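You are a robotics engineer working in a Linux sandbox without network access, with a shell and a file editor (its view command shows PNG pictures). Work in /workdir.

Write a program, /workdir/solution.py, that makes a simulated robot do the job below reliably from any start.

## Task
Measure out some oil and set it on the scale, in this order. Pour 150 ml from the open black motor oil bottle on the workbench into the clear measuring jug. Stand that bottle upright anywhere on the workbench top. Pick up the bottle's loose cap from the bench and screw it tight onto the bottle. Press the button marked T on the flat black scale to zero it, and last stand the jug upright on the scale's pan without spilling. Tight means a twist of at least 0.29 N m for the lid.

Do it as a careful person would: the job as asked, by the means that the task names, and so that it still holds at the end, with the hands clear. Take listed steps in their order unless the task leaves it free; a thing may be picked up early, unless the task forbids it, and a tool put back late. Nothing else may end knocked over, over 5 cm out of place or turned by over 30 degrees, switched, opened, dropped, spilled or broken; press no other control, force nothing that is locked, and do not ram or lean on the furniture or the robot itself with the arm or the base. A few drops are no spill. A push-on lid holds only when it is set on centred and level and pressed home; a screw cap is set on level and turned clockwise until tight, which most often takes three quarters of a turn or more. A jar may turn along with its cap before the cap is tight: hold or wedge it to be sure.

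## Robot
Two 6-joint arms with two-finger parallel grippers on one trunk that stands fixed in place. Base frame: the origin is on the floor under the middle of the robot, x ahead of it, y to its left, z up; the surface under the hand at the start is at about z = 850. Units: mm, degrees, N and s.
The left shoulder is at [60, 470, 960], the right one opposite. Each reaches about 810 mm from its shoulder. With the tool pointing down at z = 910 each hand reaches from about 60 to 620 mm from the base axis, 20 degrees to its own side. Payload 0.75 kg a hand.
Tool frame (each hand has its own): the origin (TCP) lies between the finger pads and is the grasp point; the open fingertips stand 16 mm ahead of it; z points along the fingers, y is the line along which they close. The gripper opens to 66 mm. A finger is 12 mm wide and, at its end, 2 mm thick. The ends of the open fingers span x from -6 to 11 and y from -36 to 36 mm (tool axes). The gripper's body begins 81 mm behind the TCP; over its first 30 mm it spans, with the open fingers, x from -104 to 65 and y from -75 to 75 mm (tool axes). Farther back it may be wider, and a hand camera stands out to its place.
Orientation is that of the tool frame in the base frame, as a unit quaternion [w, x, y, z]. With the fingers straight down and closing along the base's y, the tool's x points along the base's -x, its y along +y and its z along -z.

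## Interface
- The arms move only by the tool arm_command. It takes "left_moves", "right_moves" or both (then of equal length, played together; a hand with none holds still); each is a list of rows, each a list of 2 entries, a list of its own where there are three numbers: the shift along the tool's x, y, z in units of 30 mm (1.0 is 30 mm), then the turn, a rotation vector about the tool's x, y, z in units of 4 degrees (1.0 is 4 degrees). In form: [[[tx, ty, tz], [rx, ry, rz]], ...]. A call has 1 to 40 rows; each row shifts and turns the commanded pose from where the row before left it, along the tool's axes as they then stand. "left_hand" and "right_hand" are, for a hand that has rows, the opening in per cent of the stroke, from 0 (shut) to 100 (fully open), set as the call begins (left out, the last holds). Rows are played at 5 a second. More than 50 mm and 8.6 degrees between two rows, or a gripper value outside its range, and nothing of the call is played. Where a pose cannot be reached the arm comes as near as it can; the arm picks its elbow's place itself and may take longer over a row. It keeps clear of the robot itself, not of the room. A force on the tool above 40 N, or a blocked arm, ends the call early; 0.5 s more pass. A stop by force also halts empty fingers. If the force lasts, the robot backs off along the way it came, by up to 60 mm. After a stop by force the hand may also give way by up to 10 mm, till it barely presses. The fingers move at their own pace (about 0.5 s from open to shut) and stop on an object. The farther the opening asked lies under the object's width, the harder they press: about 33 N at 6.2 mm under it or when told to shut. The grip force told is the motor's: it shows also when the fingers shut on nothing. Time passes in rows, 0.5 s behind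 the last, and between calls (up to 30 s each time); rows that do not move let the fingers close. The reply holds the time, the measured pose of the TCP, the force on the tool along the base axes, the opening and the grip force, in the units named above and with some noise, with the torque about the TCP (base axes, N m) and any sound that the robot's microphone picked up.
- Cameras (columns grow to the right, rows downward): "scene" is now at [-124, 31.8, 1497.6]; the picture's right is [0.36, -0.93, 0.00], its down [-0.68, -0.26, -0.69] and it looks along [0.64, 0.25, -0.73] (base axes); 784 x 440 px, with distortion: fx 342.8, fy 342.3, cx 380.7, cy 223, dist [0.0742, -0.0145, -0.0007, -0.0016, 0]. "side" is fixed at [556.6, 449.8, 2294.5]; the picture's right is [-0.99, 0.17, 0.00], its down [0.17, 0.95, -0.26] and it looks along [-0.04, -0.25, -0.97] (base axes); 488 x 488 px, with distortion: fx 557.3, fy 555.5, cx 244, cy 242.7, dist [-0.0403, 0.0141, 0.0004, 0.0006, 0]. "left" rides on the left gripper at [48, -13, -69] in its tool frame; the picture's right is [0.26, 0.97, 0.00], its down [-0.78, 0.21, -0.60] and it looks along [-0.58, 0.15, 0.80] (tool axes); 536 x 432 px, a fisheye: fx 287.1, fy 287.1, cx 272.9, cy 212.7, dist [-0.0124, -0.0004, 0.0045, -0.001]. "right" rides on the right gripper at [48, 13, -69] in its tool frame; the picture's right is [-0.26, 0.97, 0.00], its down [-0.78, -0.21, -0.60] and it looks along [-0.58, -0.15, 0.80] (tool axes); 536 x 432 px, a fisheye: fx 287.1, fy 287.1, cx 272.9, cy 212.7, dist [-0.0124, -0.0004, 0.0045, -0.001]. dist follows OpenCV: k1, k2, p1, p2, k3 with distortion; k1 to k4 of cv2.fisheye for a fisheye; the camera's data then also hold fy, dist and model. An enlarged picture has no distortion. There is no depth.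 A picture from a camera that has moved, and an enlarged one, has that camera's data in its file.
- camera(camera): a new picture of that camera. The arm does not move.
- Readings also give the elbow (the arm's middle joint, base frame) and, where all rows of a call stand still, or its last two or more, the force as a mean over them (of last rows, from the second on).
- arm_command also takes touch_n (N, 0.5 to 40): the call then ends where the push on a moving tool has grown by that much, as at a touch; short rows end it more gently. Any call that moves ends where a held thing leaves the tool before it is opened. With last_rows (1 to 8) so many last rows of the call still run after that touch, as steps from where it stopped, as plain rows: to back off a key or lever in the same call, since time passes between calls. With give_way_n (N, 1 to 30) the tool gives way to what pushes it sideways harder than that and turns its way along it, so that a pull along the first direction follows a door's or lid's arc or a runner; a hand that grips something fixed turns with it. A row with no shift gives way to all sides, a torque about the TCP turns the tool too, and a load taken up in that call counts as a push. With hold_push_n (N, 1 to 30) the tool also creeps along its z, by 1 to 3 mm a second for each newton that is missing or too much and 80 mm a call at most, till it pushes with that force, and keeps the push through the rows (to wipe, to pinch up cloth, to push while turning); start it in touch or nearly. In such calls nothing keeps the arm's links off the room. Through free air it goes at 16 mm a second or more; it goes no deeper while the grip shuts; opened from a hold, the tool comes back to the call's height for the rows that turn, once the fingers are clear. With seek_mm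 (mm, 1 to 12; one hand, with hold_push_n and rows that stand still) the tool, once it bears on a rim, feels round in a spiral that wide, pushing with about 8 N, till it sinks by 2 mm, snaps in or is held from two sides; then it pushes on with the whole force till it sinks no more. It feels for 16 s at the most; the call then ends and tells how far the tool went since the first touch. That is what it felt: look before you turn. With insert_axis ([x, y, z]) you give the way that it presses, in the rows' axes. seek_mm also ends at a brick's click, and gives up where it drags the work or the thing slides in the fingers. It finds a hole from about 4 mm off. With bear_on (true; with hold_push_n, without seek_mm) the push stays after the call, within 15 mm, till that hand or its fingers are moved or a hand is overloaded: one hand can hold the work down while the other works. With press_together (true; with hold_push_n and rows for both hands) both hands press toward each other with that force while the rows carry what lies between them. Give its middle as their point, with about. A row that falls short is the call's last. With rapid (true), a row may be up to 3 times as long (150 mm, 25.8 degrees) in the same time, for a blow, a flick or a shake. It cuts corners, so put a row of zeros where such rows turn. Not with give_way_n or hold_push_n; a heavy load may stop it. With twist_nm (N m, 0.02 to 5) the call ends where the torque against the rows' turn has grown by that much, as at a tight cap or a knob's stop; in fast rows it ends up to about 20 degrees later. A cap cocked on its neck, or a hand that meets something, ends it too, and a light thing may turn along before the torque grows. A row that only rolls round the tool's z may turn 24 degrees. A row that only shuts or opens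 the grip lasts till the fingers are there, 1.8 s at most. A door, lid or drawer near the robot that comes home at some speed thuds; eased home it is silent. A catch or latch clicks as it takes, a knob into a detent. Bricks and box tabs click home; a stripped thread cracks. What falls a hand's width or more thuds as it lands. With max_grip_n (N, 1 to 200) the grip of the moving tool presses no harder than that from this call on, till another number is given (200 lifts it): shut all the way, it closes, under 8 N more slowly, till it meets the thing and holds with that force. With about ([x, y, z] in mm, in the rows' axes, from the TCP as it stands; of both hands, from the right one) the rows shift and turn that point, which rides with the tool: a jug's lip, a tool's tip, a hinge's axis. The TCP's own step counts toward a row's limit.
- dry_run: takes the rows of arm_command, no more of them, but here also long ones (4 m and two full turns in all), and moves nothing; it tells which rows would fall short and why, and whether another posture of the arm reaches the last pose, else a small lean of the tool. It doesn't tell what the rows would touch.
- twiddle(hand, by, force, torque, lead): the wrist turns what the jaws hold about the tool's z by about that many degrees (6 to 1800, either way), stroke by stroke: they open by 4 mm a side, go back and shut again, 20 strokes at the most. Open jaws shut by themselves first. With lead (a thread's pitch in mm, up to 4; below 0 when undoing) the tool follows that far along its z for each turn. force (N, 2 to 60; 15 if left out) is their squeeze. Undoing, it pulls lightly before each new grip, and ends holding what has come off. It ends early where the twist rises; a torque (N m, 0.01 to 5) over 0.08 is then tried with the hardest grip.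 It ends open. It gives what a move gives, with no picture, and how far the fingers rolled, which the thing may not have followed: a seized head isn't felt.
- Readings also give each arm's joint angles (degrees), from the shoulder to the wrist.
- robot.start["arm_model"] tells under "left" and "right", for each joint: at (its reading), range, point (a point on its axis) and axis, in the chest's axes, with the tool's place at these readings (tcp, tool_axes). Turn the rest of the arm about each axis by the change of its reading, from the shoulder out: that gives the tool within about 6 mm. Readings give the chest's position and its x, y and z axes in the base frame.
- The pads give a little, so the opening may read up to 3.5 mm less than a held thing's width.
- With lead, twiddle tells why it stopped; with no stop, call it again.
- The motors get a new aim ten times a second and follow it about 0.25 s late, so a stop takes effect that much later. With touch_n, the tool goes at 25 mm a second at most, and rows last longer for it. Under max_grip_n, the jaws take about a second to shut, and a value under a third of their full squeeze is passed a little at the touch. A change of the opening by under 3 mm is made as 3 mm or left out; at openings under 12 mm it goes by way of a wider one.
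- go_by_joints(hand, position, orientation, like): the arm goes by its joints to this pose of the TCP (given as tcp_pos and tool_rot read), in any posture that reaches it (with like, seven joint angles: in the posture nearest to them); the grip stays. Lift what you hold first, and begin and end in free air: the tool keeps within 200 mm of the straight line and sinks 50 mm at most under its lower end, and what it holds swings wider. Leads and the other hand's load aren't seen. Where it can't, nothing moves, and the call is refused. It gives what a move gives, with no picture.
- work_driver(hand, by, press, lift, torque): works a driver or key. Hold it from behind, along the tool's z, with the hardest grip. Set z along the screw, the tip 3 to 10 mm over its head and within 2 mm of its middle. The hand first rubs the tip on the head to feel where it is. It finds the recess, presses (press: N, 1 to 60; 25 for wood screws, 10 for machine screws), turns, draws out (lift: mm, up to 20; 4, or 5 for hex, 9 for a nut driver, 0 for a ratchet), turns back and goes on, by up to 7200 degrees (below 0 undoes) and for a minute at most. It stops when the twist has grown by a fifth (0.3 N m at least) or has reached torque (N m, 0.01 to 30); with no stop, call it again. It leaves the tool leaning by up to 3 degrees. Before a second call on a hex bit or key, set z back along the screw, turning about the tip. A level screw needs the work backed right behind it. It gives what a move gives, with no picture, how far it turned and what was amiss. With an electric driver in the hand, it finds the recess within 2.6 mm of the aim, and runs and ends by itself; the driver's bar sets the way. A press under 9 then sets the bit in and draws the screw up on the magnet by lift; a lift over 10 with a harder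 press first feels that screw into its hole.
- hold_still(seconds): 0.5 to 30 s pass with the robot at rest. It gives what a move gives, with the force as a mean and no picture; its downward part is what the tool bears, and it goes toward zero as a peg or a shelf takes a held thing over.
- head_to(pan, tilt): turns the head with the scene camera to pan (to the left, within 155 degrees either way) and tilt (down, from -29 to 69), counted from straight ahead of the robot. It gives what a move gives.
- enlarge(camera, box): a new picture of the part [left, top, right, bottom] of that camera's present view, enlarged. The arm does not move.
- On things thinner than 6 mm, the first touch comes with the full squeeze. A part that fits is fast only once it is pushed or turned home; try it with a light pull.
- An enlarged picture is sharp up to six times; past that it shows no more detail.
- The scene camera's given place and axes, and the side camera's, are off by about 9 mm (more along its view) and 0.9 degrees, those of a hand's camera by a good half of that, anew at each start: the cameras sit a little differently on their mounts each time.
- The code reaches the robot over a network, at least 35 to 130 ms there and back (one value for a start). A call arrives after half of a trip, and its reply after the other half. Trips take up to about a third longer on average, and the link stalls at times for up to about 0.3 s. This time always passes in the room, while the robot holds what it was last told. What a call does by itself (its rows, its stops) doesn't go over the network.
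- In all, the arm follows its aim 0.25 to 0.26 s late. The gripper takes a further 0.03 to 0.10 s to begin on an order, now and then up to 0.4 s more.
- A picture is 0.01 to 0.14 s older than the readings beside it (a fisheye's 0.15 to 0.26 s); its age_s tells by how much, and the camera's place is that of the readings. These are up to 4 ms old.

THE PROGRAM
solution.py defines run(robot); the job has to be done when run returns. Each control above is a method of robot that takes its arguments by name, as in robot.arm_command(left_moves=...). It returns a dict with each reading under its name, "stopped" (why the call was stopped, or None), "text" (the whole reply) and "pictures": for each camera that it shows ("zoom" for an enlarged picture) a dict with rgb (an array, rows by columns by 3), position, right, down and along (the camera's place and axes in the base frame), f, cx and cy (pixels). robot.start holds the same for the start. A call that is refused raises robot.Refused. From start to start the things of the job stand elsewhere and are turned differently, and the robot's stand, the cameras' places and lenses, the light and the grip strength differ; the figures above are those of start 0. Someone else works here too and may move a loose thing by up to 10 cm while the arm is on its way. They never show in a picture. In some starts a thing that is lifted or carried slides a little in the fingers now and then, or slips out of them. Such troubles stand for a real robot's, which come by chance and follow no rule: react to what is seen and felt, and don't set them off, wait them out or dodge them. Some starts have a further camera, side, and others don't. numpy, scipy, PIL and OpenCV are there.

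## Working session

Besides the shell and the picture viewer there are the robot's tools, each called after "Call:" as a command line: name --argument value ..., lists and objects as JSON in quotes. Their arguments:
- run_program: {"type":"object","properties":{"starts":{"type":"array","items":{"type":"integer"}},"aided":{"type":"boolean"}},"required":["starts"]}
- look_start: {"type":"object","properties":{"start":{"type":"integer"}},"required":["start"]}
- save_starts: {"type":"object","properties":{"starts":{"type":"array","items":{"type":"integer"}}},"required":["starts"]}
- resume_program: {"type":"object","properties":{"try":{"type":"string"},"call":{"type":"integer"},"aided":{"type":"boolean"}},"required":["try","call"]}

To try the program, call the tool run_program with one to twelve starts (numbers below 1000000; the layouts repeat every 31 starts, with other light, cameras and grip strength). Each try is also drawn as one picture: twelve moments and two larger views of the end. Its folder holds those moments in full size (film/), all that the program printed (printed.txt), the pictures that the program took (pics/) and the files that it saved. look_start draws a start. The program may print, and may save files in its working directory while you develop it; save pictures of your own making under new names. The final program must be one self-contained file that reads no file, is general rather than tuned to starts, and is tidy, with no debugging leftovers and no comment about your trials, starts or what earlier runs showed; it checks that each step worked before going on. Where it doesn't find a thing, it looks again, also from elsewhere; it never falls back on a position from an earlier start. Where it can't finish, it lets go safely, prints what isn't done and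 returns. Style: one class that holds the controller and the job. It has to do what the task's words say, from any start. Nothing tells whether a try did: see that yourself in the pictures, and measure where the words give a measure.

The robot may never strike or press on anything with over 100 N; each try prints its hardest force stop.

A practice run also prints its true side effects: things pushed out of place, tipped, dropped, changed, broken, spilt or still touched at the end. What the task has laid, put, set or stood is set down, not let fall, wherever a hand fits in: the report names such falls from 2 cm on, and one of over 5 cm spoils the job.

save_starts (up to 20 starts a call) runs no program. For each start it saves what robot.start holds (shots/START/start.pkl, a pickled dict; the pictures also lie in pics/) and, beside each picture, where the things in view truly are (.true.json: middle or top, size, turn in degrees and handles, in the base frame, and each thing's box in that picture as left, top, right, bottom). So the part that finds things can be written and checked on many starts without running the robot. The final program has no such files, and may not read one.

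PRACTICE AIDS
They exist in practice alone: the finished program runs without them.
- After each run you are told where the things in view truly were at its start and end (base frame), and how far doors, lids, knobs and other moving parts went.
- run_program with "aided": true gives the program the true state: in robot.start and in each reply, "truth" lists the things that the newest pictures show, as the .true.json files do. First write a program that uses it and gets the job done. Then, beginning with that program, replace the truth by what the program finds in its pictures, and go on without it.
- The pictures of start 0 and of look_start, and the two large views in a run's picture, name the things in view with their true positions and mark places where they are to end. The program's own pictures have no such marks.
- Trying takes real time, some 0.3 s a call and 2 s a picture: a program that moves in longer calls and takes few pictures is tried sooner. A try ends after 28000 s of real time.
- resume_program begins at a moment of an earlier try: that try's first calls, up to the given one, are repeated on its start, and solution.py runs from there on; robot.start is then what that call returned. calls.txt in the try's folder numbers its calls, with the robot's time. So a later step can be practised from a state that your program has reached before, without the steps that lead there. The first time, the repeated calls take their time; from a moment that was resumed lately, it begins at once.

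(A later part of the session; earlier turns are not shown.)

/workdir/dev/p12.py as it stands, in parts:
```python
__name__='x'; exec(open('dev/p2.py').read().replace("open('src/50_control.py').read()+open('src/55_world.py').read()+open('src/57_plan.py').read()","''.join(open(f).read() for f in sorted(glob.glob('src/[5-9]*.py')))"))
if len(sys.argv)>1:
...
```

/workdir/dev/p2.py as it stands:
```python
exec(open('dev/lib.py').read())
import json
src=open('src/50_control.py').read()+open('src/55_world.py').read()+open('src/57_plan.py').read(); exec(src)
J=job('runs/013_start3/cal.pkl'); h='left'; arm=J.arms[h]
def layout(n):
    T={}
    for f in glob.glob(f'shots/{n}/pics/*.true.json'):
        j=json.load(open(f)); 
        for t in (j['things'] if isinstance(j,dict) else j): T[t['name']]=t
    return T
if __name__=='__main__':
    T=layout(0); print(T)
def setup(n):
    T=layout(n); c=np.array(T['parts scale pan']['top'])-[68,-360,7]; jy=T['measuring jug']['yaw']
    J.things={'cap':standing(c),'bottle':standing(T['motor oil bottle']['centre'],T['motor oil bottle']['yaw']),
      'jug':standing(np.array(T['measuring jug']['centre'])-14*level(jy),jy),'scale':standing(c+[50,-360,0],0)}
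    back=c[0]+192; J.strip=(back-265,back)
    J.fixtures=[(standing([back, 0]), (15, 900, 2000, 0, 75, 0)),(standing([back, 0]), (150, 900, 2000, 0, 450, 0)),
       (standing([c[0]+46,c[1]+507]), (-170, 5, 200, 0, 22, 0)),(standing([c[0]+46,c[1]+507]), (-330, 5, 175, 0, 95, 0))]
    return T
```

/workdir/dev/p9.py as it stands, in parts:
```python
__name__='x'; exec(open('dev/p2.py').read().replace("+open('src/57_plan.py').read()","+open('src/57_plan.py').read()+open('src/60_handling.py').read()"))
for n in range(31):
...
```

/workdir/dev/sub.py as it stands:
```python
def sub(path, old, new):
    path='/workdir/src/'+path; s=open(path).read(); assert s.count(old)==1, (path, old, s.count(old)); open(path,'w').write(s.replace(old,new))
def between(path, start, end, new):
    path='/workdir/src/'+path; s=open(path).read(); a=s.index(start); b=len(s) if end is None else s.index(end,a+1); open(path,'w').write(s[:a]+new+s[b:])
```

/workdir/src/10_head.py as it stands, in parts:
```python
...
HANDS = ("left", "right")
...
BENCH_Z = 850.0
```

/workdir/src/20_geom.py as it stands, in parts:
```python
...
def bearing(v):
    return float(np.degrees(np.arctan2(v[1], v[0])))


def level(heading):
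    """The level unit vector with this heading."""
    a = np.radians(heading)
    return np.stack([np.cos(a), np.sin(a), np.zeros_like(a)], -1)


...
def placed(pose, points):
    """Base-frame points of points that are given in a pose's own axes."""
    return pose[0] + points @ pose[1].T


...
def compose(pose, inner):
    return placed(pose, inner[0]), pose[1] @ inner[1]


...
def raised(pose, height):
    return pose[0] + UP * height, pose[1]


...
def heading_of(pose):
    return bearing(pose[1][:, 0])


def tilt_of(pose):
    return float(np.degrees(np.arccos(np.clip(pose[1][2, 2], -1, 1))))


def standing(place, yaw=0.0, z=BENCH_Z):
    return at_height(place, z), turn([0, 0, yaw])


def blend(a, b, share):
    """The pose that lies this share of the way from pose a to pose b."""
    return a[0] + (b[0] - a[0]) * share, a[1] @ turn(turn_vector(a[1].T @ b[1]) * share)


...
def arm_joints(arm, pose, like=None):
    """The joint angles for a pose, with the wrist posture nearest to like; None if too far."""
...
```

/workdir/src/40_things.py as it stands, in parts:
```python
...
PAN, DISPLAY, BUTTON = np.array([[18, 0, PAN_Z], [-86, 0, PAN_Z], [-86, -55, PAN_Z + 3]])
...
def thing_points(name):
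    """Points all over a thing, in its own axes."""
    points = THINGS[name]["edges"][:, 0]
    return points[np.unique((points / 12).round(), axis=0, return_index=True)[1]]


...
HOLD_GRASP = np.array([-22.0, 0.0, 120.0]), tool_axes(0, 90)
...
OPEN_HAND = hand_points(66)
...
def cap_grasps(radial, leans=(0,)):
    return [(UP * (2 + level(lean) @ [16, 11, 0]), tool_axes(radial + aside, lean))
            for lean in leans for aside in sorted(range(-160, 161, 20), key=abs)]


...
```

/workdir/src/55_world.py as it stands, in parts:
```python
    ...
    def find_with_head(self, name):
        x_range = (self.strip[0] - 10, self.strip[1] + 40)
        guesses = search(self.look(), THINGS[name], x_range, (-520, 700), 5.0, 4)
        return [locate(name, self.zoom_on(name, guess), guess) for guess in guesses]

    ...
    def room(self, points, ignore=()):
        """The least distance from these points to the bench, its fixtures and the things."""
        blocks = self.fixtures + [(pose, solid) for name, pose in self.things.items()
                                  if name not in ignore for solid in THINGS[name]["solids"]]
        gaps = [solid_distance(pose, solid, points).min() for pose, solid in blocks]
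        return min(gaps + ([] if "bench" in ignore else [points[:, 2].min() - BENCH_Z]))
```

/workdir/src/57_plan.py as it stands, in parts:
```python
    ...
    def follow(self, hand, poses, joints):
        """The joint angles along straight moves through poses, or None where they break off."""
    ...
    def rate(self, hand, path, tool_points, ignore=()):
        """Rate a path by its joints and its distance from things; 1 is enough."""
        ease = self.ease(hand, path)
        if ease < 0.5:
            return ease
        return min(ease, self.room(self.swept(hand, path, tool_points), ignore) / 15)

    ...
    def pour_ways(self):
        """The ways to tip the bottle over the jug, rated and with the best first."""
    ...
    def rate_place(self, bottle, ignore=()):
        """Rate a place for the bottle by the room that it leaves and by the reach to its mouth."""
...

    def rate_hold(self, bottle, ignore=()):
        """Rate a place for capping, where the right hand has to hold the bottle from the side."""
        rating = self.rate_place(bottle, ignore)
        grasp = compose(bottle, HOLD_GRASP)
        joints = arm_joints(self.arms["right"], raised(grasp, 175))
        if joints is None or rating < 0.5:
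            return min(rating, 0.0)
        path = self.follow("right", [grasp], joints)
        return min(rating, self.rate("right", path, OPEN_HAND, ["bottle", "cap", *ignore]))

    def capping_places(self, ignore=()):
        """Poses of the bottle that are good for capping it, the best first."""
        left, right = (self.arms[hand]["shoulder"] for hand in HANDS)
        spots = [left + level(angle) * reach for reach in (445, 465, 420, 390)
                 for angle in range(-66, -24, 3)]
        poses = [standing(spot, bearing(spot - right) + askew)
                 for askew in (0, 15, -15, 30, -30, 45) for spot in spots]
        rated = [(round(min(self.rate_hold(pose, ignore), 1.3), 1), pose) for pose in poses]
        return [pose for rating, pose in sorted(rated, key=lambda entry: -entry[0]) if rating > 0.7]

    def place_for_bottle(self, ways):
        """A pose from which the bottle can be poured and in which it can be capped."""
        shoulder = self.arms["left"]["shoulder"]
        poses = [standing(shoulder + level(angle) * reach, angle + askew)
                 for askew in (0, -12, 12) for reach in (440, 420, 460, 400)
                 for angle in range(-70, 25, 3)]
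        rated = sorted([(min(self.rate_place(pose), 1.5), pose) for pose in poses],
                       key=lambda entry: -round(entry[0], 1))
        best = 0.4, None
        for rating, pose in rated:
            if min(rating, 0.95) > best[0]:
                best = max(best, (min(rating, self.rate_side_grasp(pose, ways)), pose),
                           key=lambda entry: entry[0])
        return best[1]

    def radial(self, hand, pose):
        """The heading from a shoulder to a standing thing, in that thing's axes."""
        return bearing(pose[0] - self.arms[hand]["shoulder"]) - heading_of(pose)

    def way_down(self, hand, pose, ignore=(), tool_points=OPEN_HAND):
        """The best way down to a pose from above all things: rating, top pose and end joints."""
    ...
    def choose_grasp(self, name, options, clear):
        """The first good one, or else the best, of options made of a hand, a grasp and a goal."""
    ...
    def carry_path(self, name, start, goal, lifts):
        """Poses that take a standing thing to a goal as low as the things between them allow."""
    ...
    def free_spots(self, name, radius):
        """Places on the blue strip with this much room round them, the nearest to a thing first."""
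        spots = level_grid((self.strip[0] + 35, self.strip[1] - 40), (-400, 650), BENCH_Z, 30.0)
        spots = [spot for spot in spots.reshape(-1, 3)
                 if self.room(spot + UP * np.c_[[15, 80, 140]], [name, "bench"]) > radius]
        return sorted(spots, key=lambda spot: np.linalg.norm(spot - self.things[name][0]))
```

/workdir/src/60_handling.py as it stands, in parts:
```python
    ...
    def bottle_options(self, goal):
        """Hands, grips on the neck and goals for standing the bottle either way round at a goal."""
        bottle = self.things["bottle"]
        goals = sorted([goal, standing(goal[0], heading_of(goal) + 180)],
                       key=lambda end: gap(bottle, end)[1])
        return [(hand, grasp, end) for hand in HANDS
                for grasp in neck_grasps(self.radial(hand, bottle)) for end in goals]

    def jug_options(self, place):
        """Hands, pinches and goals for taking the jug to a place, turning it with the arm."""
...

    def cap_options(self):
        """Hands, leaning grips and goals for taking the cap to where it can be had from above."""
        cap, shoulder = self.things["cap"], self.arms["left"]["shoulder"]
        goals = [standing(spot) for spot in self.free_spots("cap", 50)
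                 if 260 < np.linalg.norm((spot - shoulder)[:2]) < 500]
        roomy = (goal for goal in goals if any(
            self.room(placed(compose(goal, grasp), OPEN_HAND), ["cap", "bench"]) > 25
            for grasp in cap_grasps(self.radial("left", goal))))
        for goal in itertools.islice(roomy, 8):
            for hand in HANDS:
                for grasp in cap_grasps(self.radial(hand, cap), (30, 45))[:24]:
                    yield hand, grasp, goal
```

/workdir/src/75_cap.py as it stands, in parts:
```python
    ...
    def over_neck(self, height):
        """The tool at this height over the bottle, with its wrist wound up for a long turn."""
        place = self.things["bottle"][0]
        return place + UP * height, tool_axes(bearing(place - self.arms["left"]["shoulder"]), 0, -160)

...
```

```bash
cd /workdir; python3 - <<'EOF'
exec(open('dev/sub.py').read())
between('57_plan.py','    def rate_hold(','    def place_for_bottle(','''    def rate_hold(self, bottle, ignore=()):
        """Rate a place for capping, where the right hand has to hold the bottle from the side."""
        rating = self.rate_place(bottle, ignore)
        grasp = compose(bottle, HOLD_GRASP)
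        joints = arm_joints(self.arms["right"], raised(grasp, 135))
        if joints is None or rating < 0.5:
            return min(rating, 0.0)
        path = self.follow("right", [grasp], joints)
        return min(rating, self.rate("right", path, OPEN_HAND, ["bottle", "cap", *ignore]))

    def place_for_capping(self):
        """The best pose of the bottle for capping, with the fewest things in the way of it."""
        left, right = (self.arms[hand]["shoulder"] for hand in HANDS)
        spots = [left + level(angle) * reach for reach in (440, 455, 468, 415, 390)
                 for angle in range(-66, -24, 2)]
        poses = [standing(spot, bearing(spot - right) + askew)
                 for askew in (0, 15, -15, 30, -30, 45) for spot in spots]
        best = 0.5, None
        for ignore in ([], ["jug"], ["cap"], ["jug", "cap"]):
            ratings = [min(self.rate_hold(pose, ignore), 1.4) for pose in poses]
            if max(ratings) > best[0] + 0.1:
                best = max(ratings), poses[int(np.argmax(np.round(ratings, 1)))]
            if best[0] >= 0.9:
                break
        return best[1]

''')
between('60_handling.py','    def cap_options(',None,'''    def cap_options(self, avoid):
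        """Hands, grips and goals that take the cap away from a pose and into easy reach."""
        cap, shoulder = self.things["cap"], self.arms["left"]["shoulder"]
        goals = [standing(spot) for spot in self.free_spots("cap", 50)
                 if 300 < np.linalg.norm((spot - shoulder)[:2]) < 480
                 and np.linalg.norm(spot - avoid[0]) > 170]
        roomy = (goal for goal in goals if any(
            self.room(placed(compose(goal, grasp), OPEN_HAND), ["cap", "bench"]) > 25
            for grasp in cap_grasps(self.radial("left", goal))))
        for goal in itertools.islice(roomy, 8):
            for hand in HANDS:
                for grasp in cap_grasps(self.radial(hand, cap), (30, 0, 45)):
                    yield hand, grasp, goal

    def options_aside(self):
        """Hands, pinches and goals for standing the jug beyond the scale."""
        beyond = self.things["scale"][0][1] - 195
        spots = [spot for spot in self.free_spots("jug", 105)
                 if spot[1] < beyond and spot[0] > self.strip[0] + 75]
        return [option for spot in spots[:3] for option in self.jug_options(spot)]
''')
sub('57_plan.py','(-400, 650), BENCH_Z, 30.0','(-560, 650), BENCH_Z, 30.0')
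sub('55_world.py','(-520, 700)','(-600, 700)')
EOF
cat > dev/p13.py <<'EOF'
__name__='x'; exec(open('dev/p2.py').read().replace("open('src/50_control.py').read()+open('src/55_world.py').read()+open('src/57_plan.py').read()","''.join(open(f).read() for f in sorted(glob.glob('src/[5-9]*.py')))"))
def sh(name,opts,lifts=(20,42,110,170)):
    c=J.choose_grasp(name,opts,50)
    if c is None: return f'{name} FAIL'
    cp=J.carry_path(name,J.things[name],c[2],lifts); st=[blend(a,b,s) for a,b in zip(cp,cp[1:]) for s in np.linspace(0,1,8)]
    q=arm_joints(J.arms[c[0]],compose(J.things[name],c[1])); path=J.follow(c[0],[compose(p,c[1]) for p in cp+[c[2]]],q)
    r=(round(min(J.room(placed(p,thing_points(name)),[name,'bench']) for p in st)),round(J.rate(c[0],path,OPEN_HAND,[name,'bench']),1))
    J.things[name]=c[2]; return f"{name}:{c[0][0]}{round(180-tilt_of(c[1]))} {c[2][0][:2].round().astype(int)} up{cp[0][0][2]-850:.0f} {r}"
if len(sys.argv)>1:
  for n in map(int,sys.argv[1:]):
    setup(n); t0=time.time(); J.things['bottle']=J.place_for_bottle(J.pour_ways()); P=J.place_for_capping(); out=[]
    if P is None: print(n,'no place'); continue
    if J.rate_hold(P,['cap'])<min(0.9,J.rate_hold(P,['cap','jug'])): out.append(sh('jug',J.options_aside()))
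    if J.rate_hold(P)<min(0.9,J.rate_hold(P,['cap'])): out.append(sh('cap',J.cap_options(P)))
    out.append(sh('bottle',J.bottle_options(P))); J.things['bottle']=P
    for k in range(2):
        c=J.choose_grasp('cap',itertools.product(['left'],cap_grasps(J.radial('left',J.things['cap'])),[None]),55)
        if c: break
        out.append(sh('cap',J.cap_options(P)))
    wr=J.way_down('right',raised(compose(P,HOLD_GRASP),135),['bottle'])[0]; wl=J.way_down('left',J.over_neck(265),['bottle'])[0]; rh=J.rate_hold(P); del J.things['cap']
    out.append(sh('jug',J.jug_options(placed(J.things['scale'],PAN)),(16,40,80)))
    print(n,round(heading_of(P)),'hold %.1f %.1f %.1f'%(rh,wr,wl),bool(c),' | '.join(out),round(time.time()-t0),flush=True)
EOF
(python3 dev/p13.py $(seq 0 2 30) > view/p13a.txt &  python3 dev/p13.py $(seq 1 2 29) > view/p13b.txt; wait); sort -n view/p13a.txt view/p13b.txt
```

```text
0 64 hold 1.4 1.2 1.4 True jug:r35 [ 382 -310] up42 (22, 1.8) | bottle:l0 [340 111] up20 (25, 2.1) | jug:r4 [418 -90] up34 (14, 2.8) 22
1 67 hold 1.4 1.3 1.4 True jug:r35 [ 332 -250] up42 (22, 1.5) | bottle:l0 [315 143] up20 (29, 2.7) | jug:r4 [368 -40] up34 (14, 2.6) 10
2 64 hold 1.4 1.2 1.4 True jug:r35 [ 382 -310] up42 (22, 1.7) | bottle:l0 [340 111] up20 (25, 2.1) | jug:r4 [418 -90] up34 (14, 2.8) 19
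3 67 hold 1.4 1.3 1.4 True jug:r62 [ 392 -250] up42 (22, 1.5) | bottle:l0 [315 143] up20 (19, 2.8) | jug:r4 [368 -40] up34 (14, 2.6) 11
4 80 hold 1.5 2.0 1.4 True bottle:l0 [327 102] up20 (48, 2.2) | cap:l30 [322 290] up20 (56, 1.3) | jug:l62 [418 -90] up34 (14, np.float64(2.2)) 7
5 95 hold 1.3 3.8 1.4 True bottle:l0 [327 102] up42 (20, 1.8) | jug FAIL 12
6 64 hold 1.4 1.2 1.4 True jug:r50 [ 382 -310] up42 (22, 1.3) | bottle:l0 [340 111] up20 (25, 2.1) | jug:r4 [418 -90] up34 (14, 2.8) 19
7 64 hold 1.4 1.2 1.4 True jug:r50 [ 412 -310] up42 (22, 2.5) | bottle:l0 [340 111] up20 (25, 2.1) | jug:r4 [418 -90] up34 (14, 3.5) 23
8 95 hold 1.1 3.9 1.2 True jug:r35 [ 412 -340] up42 (22, 2.5) | bottle:l0 [322  82] up20 (29, -9.0) | jug:r4 [ 418 -140] up34 (14, 3.7) 7
9 64 hold 1.4 1.2 1.4 True jug:r35 [ 382 -310] up42 (22, 2.1) | bottle:l0 [340 111] up20 (25, 2.1) | jug:r4 [418 -90] up34 (14, 2.8) 21
10 64 hold 1.4 1.2 1.4 True jug:r35 [ 412 -310] up42 (22, 2.4) | bottle:l0 [340 111] up20 (25, 2.1) | jug:r4 [418 -90] up34 (14, 2.8) 21
11 64 hold 1.4 1.2 1.4 True jug:r35 [ 382 -310] up42 (22, 2.5) | bottle:l0 [340 111] up20 (25, 2.1) | jug:r4 [418 -90] up34 (14, 2.8) 20
12 64 hold 1.4 1.2 1.4 True jug:r50 [ 382 -310] up42 (22, 1.3) | bottle:l0 [340 111] up20 (25, 2.1) | jug:r4 [418 -90] up34 (14, 2.8) 18
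13 67 hold 1.4 1.3 1.4 True jug:r50 [ 362 -250] up42 (22, 1.3) | bottle:l0 [315 143] up20 (28, 2.8) | jug:r4 [368 -40] up34 (14, 2.6) 9
14 64 hold 1.4 1.2 1.4 True jug:r50 [ 412 -310] up42 (22, 1.2) | bottle:l0 [340 111] up20 (25, 2.1) | jug:r4 [418 -90] up34 (14, 2.8) 21
15 64 hold 1.4 1.2 1.4 True jug:r50 [ 382 -310] up42 (22, 1.6) | bottle:l0 [340 111] up20 (25, 2.1) | jug:r4 [418 -90] up34 (14, 3.5) 19
16 67 hold 1.4 1.3 1.4 True jug:r50 [ 332 -250] up42 (22, 1.9) | bottle:l0 [315 143] up20 (29, 2.7) | jug:r4 [368 -40] up34 (14, 3.3) 7
17 49 hold 0.9 1.3 1.4 False bottle:l0 [404 238] up20 (45, 2.5) | cap FAIL | cap FAIL | jug:r4 [ 468 -240] up34 (14, 1.7) 17
18 95 hold 1.1 3.9 1.2 True jug:r20 [ 382 -340] up42 (22, 1.7) | bottle:l0 [322  82] up20 (29, -9.0) | jug:r4 [ 418 -140] up34 (14, 2.9) 6
19 45 hold 1.1 1.3 1.2 False bottle:l0 [448 208] up20 (56, 2.1) | cap FAIL | cap FAIL | jug:r4 [ 518 -290] up34 (14, 2.3) 4
20 45 hold 1.1 1.3 1.2 False bottle:l0 [448 208] up20 (56, 2.1) | cap FAIL | cap FAIL | jug:r4 [ 518 -290] up34 (14, 2.2) 5
21 67 hold 1.4 1.3 1.4 True jug:r50 [ 332 -250] up42 (22, 1.3) | bottle:l0 [315 143] up20 (33, 2.7) | jug:r4 [368 -40] up34 (14, 2.6) 7
22 64 hold 1.4 1.2 1.4 True jug:r20 [ 382 -310] up42 (22, 1.6) | bottle:l0 [340 111] up20 (25, 2.1) | jug:r4 [418 -90] up34 (14, 2.8) 16
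23 45 hold -0.3 1.3 1.2 False cap FAIL | bottle:l0 [448 208] up20 (-2, 2.1) | cap FAIL | cap FAIL | jug:r20 [ 518 -190] up34 (14, 2.1) 39
24 95 hold 1.1 3.9 1.2 True jug:r20 [ 382 -340] up42 (22, 1.8) | bottle:l0 [322  82] up20 (29, -9.0) | jug:r4 [ 418 -140] up34 (14, 2.9) 5
25 67 hold 1.4 1.3 1.4 True jug:r62 [ 332 -250] up42 (22, 1.5) | bottle:l0 [315 143] up20 (28, 2.8) | jug:r4 [368 -40] up34 (14, 3.3) 7
26 95 hold 1.1 3.9 1.2 True bottle:l0 [322  82] up42 (20, 1.5) | jug:r35 [ 418 -140] up34 (14, 1.7) 5
27 64 hold 1.4 1.2 1.4 True jug:r35 [ 382 -310] up42 (22, 2.1) | bottle:l0 [340 111] up20 (25, 2.1) | jug:r4 [418 -90] up34 (14, 2.8) 12
28 45 hold 1.1 1.3 1.2 False bottle:l0 [448 208] up20 (56, 2.1) | cap FAIL | cap FAIL | jug:r4 [ 518 -290] up34 (14, 2.2) 4
29 64 hold 1.4 1.2 1.4 True jug:r50 [ 382 -310] up42 (22, 1.8) | bottle:l0 [340 111] up20 (25, 2.1) | jug:r4 [418 -90] up34 (14, 3.5) 14
30 45 hold -0.3 1.3 1.2 False cap FAIL | bottle:l0 [448 208] up20 (-2, 2.1) | cap FAIL | cap FAIL | jug:r20 [ 518 -190] up34 (14, 2.5) 38
```

```bash
cd /workdir && wc -l src/*.py && cat src/10_head.py src/20_geom.py
```

```text
   20 src/10_head.py
  369 src/20_geom.py
  164 src/30_fit.py
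  182 src/40_things.py
   38 src/45_oil.py
  273 src/50_control.py
  108 src/55_world.py
  202 src/57_plan.py
  173 src/60_handling.py
  119 src/70_pour.py
   87 src/75_cap.py
   48 src/80_scale.py
   49 src/90_job.py
 1832 total
"""Pour 150 ml of oil into the jug, cap the bottle, zero the scale and stand the jug on it.

Units are mm, degrees, N and s, in the robot's base frame. The program first calibrates the head
camera, the hand cameras and the arms' joints against each other on the bench's paint. After that
it finds each thing by fitting its outline in enlarged pictures, and looks again before it grips.
"""
import functools
import itertools

import cv2
import numpy as np
from scipy.optimize import least_squares
from scipy.spatial.transform import Rotation

HANDS = ("left", "right")
JOINTS = [0, 1, 3, 4, 5, 6]
GIVE = np.array([0.35, 0.39, 0.28, 0.9, 0.75, 0.0])  # degrees that a joint yields to a N m
UP = np.array([0.0, 0.0, 1.0])
STILL = [[0.0, 0.0, 0.0], [0.0, 0.0, 0.0]]
BENCH_Z = 850.0


# ---------------------------------------------------------------- geometry

def unit(v):
    v = np.asarray(v, float)
    return v / (np.linalg.norm(v, axis=-1, keepdims=True) + 1e-12)


def wrap(angle):
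    return (angle + 180.0) % 360.0 - 180.0


def bearing(v):
    return float(np.degrees(np.arctan2(v[1], v[0])))


def level(heading):
    """The level unit vector with this heading."""
    a = np.radians(heading)
    return np.stack([np.cos(a), np.sin(a), np.zeros_like(a)], -1)


def at_height(point, z):
    return np.array([point[0], point[1], z], float)


def turn(vector):
    """The rotation matrix of a rotation vector in degrees."""
    return cv2.Rodrigues(np.radians(np.asarray(vector, float)))[0]


def turn_vector(matrix):
    return np.degrees(Rotation.from_matrix(matrix).as_rotvec())


def tool_axes(heading, lean=0.0, roll=0.0):
    """Tool axes: fingers down, leaned toward the heading (90 is level), then rolled."""
    return turn([0, 0, heading]) @ turn([0, 180 - lean, 0]) @ turn([0, 0, roll])


def placed(pose, points):
    """Base-frame points of points that are given in a pose's own axes."""
    return pose[0] + points @ pose[1].T


def local(pose, points):
    return (points - pose[0]) @ pose[1]


def compose(pose, inner):
    return placed(pose, inner[0]), pose[1] @ inner[1]


def relative(pose, other):
    return local(pose, other[0]), pose[1].T @ other[1]


def nudged(pose, change):
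    """The pose after a shift and a turn along its own axes."""
    return compose(pose, (change[:3], turn(change[3:])))


def raised(pose, height):
    return pose[0] + UP * height, pose[1]


def inverse(pose):
    return -pose[0] @ pose[1], pose[1].T


def heading_of(pose):
    return bearing(pose[1][:, 0])


def tilt_of(pose):
    return float(np.degrees(np.arccos(np.clip(pose[1][2, 2], -1, 1))))


def standing(place, yaw=0.0, z=BENCH_Z):
    return at_height(place, z), turn([0, 0, yaw])


def blend(a, b, share):
    """The pose that lies this share of the way from pose a to pose b."""
    return a[0] + (b[0] - a[0]) * share, a[1] @ turn(turn_vector(a[1].T @ b[1]) * share)


def gap(a, b):
    """Distance and angle between two poses."""
    return np.linalg.norm(b[0] - a[0]), np.linalg.norm(turn_vector(a[1].T @ b[1]))


# ---------------------------------------------------------------- cameras

def camera_of(picture):
    u, _, v = np.linalg.svd(np.array([picture[k] for k in ("right", "down", "along")], float).T)
    return {"p": np.array(picture["position"], float), "R": u @ v, "rgb": picture["rgb"],
            "f": np.array([picture["f"], picture.get("fy", picture["f"])], float),
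            "c": np.array([picture["cx"], picture["cy"]], float),
            "fisheye": picture.get("model") == "fisheye", "dist": picture.get("dist")}


def shifted(cam, change):
    """The camera after a shift and a turn along the base axes."""
    return dict(cam, p=cam["p"] + change[:3], R=turn(change[3:6]) @ cam["R"])


def to_pixels(cam, d):
    k = cam["dist"]
    if cam["fisheye"]:
        r = np.hypot(d[..., 0], d[..., 1]) + 1e-12
        t = np.arctan2(r, d[..., 2])
        m = d[..., :2] * (t * np.polyval([k[3], k[2], k[1], k[0], 1], t * t) / r)[..., None]
    else:
        m = d[..., :2] / np.maximum(d[..., 2:], 1e-3)
        if k is not None:
            x, y = m[..., 0], m[..., 1]
            r2 = np.minimum(x * x + y * y, 3.5)
            g = np.polyval([k[4], k[1], k[0], 1], r2)
            m = np.stack([x * g + 2 * k[2] * x * y + k[3] * (r2 + 2 * x * x),
                          y * g + k[2] * (r2 + 2 * y * y) + 2 * k[3] * x * y], -1)
    return m * cam["f"] + cam["c"]


def project(cam, points):
    return to_pixels(cam, (np.asarray(points, float) - cam["p"]) @ cam["R"])


def rays(cam, pixels):
    """The lines of sight of pixels, as unit vectors in the base frame."""
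    pixels = np.asarray(pixels, float)
    m = (pixels - cam["c"]) / cam["f"]
    if cam["fisheye"]:
        k = cam["dist"]
        r = t = np.linalg.norm(m, axis=-1, keepdims=True) + 1e-12
        for _ in range(6):
            t = r / np.polyval([k[3], k[2], k[1], k[0], 1], t * t)
        d = np.concatenate([m * np.sin(t) / r, np.cos(t)], -1)
    else:
        d = np.concatenate([m, np.ones_like(m[..., :1])], -1)
        for _ in range(0 if cam["dist"] is None else 12):
            d[..., :2] += 0.85 * (pixels - to_pixels(cam, d)) / cam["f"]
    return unit(d) @ cam["R"].T


def meet_level(origin, directions, z):
    return origin + directions * ((z - origin[2]) / directions[..., 2])[..., None]


def on_level(cam, pixels, z):
    return meet_level(cam["p"], rays(cam, pixels), z)


def in_view(cam, pixels, margin=2):
    rows, columns = cam["rgb"].shape[:2]
    u, v = pixels[..., 0], pixels[..., 1]
    return (u > margin) & (u < columns - 1 - margin) & (v > margin) & (v < rows - 1 - margin)


def blur(image, sigma):
    return cv2.GaussianBlur(np.asarray(image, np.float32), (0, 0), sigma)


def disc(size):
    return cv2.getStructuringElement(cv2.MORPH_ELLIPSE, (size, size))


def level_grid(x_range, y_range, z, step=1.0):
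    """Points of a level plane, laid out as seen from above with x up and y to the left."""
    xs = np.arange(x_range[1], x_range[0], -step)
    ys = np.arange(y_range[1], y_range[0], -step)
    return np.stack([*np.meshgrid(xs, ys, indexing="ij"), np.full((len(xs), len(ys)), z)], -1)


def grid_points(grid, cells):
    """The points of a level grid at (column, row) cells."""
    cells = np.asarray(cells, float)
    return (grid[0, 0] + cells[..., :1] * (grid[0, 1] - grid[0, 0])
            + cells[..., 1:] * (grid[1, 0] - grid[0, 0]))


def drape(cams, grid):
    """What the cameras show at a grid of points, and where any of them shows something."""
    image = np.zeros(grid.shape, np.float32)
    seen = np.zeros(grid.shape[:2], bool)
    for cam in cams:
        uv = project(cam, grid).astype(np.float32)
        inside = in_view(cam, uv) & ((grid - cam["p"]) @ cam["R"][:, 2] > 0)
        part = cv2.remap(cam["rgb"].astype(np.float32), uv[..., 0], uv[..., 1], cv2.INTER_LINEAR)
        both = inside & seen
        if both.sum() > 500:
            part *= image[both].mean(0) / part[both].mean(0)
        image[inside & ~seen] = part[inside & ~seen]
        seen |= inside
    return image, seen


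# ---------------------------------------------------------------- arm kinematics

def arm_of(start, hand):
    """Link lengths, joint senses and ranges of one arm, from the robot's own model."""
    model = start["arm_model"][hand]
    points = np.array(model["point"], float) + start["chest position"]
    shoulder, elbow, wrist = points[1], points[3], points[5]
    sense = float(np.sign(model["axis"][0][2]))
    upper = elbow - shoulder
    ahead = level(sense * model["at"][0])
    return {"shoulder": shoulder, "upper": np.linalg.norm(upper),
            "fore": np.linalg.norm(wrist - elbow),
            "tool": np.linalg.norm(np.array(model["tcp"]) + start["chest position"] - wrist),
            "crank": np.degrees(np.arctan2(upper @ ahead, upper[2])) - model["at"][1],
            "sense": np.array([sense, 1, 1, sense, 1, sense]),
            "range": np.array(model["range"], float)[JOINTS]}


def arm_chain(arm, joints):
    """Elbow, wrist, TCP and tool axes at these joint angles."""
    q = joints * arm["sense"]
    base = turn([0, 0, q[0]])
    elbow = arm["shoulder"] + (base @ turn([0, q[1] + arm["crank"], 0]))[:, 2] * arm["upper"]
    fore = base @ turn([0, q[1] + q[2] - 90, 0])
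    wrist = elbow + fore[:, 0] * arm["fore"]
    axes = fore @ turn([q[3], 0, 0]) @ turn([0, q[4], 0]) @ turn([q[5], 0, 0]) @ turn([0, 90, 0])
    return elbow, wrist, wrist + axes[:, 2] * arm["tool"], axes


def arm_joints(arm, pose, like=None):
    """The joint angles for a pose, with the wrist posture nearest to like; None if too far."""
    reach = pose[0] - pose[1][:, 2] * arm["tool"] - arm["shoulder"]
    span, a, b = np.linalg.norm(reach), arm["upper"], arm["fore"]
    if not 60 < span < a + b - 1:
        return None
    rise = np.degrees(np.arctan2(reach[2], np.hypot(reach[0], reach[1])))
    upper = rise + np.degrees(np.arccos((a * a + span * span - b * b) / (2 * a * span)))
    fore = rise - np.degrees(np.arccos((b * b + span * span - a * a) / (2 * b * span)))
    shoulder = 90 - upper - arm["crank"]
    m = (turn([0, 0, bearing(reach)]) @ turn([0, -fore, 0])).T @ pose[1] @ turn([0, -90, 0])
    twist, bend, roll = np.degrees([np.arctan2(m[1, 0], -m[2, 0]),
                                    np.arccos(np.clip(m[0, 0], -1, 1)),
                                    np.arctan2(m[0, 1], m[0, 2])])
    first = [bearing(reach), shoulder, 90 - fore - shoulder]
    options = [np.array(first + wrist) * arm["sense"]
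               for wrist in ([twist, bend, roll], [wrap(twist + 180), -bend, wrap(roll + 180)])]
    return min(options, key=lambda q: abs(q[3] - (0 if like is None else like[3])))


def joint_torques(arm, joints, force, moment):
    """The N m that a force at the wrist and a moment come to at each joint."""
    wrist, axes = arm_chain(arm, joints)[1::2]
    moves = [arm_chain(arm, joints + step)[1::2] for step in 0.01 * np.eye(6)]
    return np.array([np.dot(force, moved - wrist) / 1000
                     + np.dot(moment, np.radians(turn_vector(turned @ axes.T)))
                     for moved, turned in moves]) / np.radians(0.01)


def joint_friction(arm, joints):
    """The N m that each joint needs to slide; the shoulder's grows with its load."""
    elbow, wrist, tcp, _ = arm_chain(arm, joints)
    lever = np.linalg.norm((0.6 * elbow + 0.55 * wrist + 0.45 * tcp - 1.6 * arm["shoulder"])[:2])
    return np.array([0.22, 0.75 + 0.0033 * lever, 1.55, 0.07, 0.32, 0.01])


def arm_foot(arm, errors):
    """The true pose of the arm's foot, as a shift and a turn of the base frame."""
    rotation = turn([errors[9], errors[10], 0])
    return arm["shoulder"] + errors[6:9] - rotation @ arm["shoulder"], rotation


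def corrected(arm, joints, errors, pose):
    """Where a pose that rides on the tool truly is, given where it is read."""
    read = arm_chain(arm, joints)[2:]
    true = compose(arm_foot(arm, errors), arm_chain(arm, joints + errors[:6])[2:])
    return compose(true, relative(read, pose))


def hand_camera(arm, joints, errors, cam):
    """A hand camera with the errors of the arm and of its mount taken out."""
    axes = arm_chain(arm, joints)[3]
    mounted = cam["p"] + axes @ errors[11:14], turn(axes @ errors[14:17]) @ cam["R"]
    p, rotation = corrected(arm, joints, errors, mounted)
    return dict(cam, p=p, R=rotation)


# ---------------------------------------------------------------- matching the bench's paint

def blueness(image):
    return np.log(image[..., 2] + 8.0) - np.log(image[..., 0] + 8.0)


def paint_pattern(image, seen):
    """The chips and scratches of the blue paint, evened out, and where the paint is."""
    blue = blueness(blur(image, 1.0))
    typical = np.percentile(blue[seen], 85) if seen.any() else 1.0
    paint = ((blue > max(0.3 * typical, 0.08)) & seen).astype(np.uint8)
    paint = cv2.morphologyEx(paint, cv2.MORPH_OPEN, disc(5))
    paint = cv2.morphologyEx(paint, cv2.MORPH_CLOSE, disc(21)) & seen.astype(np.uint8)
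    paint = cv2.erode(paint, disc(7)).astype(np.float32)
    red = np.log(image[..., 0] + 8.0) * paint
    detail = paint * (blur(red, 1.5) / (blur(paint, 1.5) + 1e-3)
                      - blur(red, 6) / (blur(paint, 6) + 1e-3))
    spread = np.sqrt(blur(detail ** 2, 15) / (blur(paint, 15) + 1e-3)) + 0.004
    return np.clip(detail / spread, -2, 3.5), paint


def peak_offset(before, at, after):
    return 0.5 * (before - after) / (before - 2 * at + after - 1e-9)


def match_patches(chart, pattern, paint, search, half=24):
    """Rows of (column, row) in the pattern and (column, row) of the same patch in the chart."""
    found = []
    padded = cv2.copyMakeBorder(chart, search, search, search, search, cv2.BORDER_CONSTANT)
    size = 2 * half + 1
    energy = np.sqrt(np.maximum(cv2.boxFilter(padded ** 2, -1, (size, size)), 0.5)) * size
    for r in range(half, chart.shape[0] - half, half):
        for c in range(half, chart.shape[1] - half, half):
            window = np.s_[r - half:r + half + 1, c - half:c + half + 1]
            if paint[window].mean() < 0.7:
                continue
            area = padded[r - half:r + half + 1 + 2 * search, c - half:c + half + 1 + 2 * search]
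            score = cv2.matchTemplate(area, pattern[window], cv2.TM_CCORR)
            score /= np.linalg.norm(pattern[window]) + 1e-6
            score /= energy[r:r + 2 * search + 1, c:c + 2 * search + 1]
            i, j = np.unravel_index(score.argmax(), score.shape)
            if score[i, j] > 0.35 and 0 < min(i, j) and max(i, j) < 2 * search:
                found.append([c, r, c + j - search + peak_offset(*score[i, j - 1:j + 2]),
                              r + i - search + peak_offset(*score[i - 1:i + 2, j])])
    return np.array(found).reshape(-1, 4)


def bench_misfit(cam, sights, targets):
    return (meet_level(cam["p"], sights @ cam["R"].T, BENCH_Z) - targets)[:, :2].ravel()


def register(cam, grid, chart):
    """Match a hand picture to the chart: sights in the camera's axes and their bench points."""
    change = np.zeros(6)
    for search, slack in ((60, 12.0), (12, 2.0), (5, 0.7)):
        moved = shifted(cam, change)
        pairs = match_patches(chart, *paint_pattern(*drape([moved], grid)), search)
        if len(pairs) < 10:
            return None
        moves = pairs[:, 2:] - pairs[:, :2]
        apart = np.linalg.norm(pairs[:, None, :2] - pairs[None, :, :2], axis=-1)
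        agree = np.linalg.norm(moves[:, None] - moves[None], axis=-1) < 3 + 0.1 * apart
        pairs = pairs[agree[(agree & (apart < 150)).sum(1).argmax()]]
        sights = unit(grid_points(grid, pairs[:, :2]) - moved["p"]) @ moved["R"]
        targets = grid_points(grid, pairs[:, 2:])
        for scale in (slack, slack / 3):
            fit = least_squares(lambda x: np.r_[bench_misfit(shifted(cam, x), sights, targets),
                                                x / [25, 25, 25, 8, 8, 8]],
                                change, loss="cauchy", f_scale=max(scale, 0.7), max_nfev=25)
            change = fit.x
    good = np.linalg.norm(fit.fun[:-6].reshape(-1, 2), axis=1) < 1.5
    if good.sum() < 15 or good.mean() < 0.6:
        return None
    keep = np.flatnonzero(good)
    keep = keep[np.linspace(0, len(keep) - 1, min(len(keep), 60)).astype(int)]
    return sights[keep], targets[keep]


def match_weights(cam, sights, targets):
    """Weights of one picture's matches, which share a little play in the arm's pose."""
    play = np.diag([0.25, 0.25, 0.25, 0.04, 0.04, 0.04])
    base = bench_misfit(cam, sights, targets)
    shared = np.array([bench_misfit(shifted(cam, x), sights, targets) - base for x in play]).T
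    values, vectors = np.linalg.eigh(shared @ shared.T + 0.4 ** 2 * np.eye(len(base)))
    return (vectors / np.sqrt(values)).T
```

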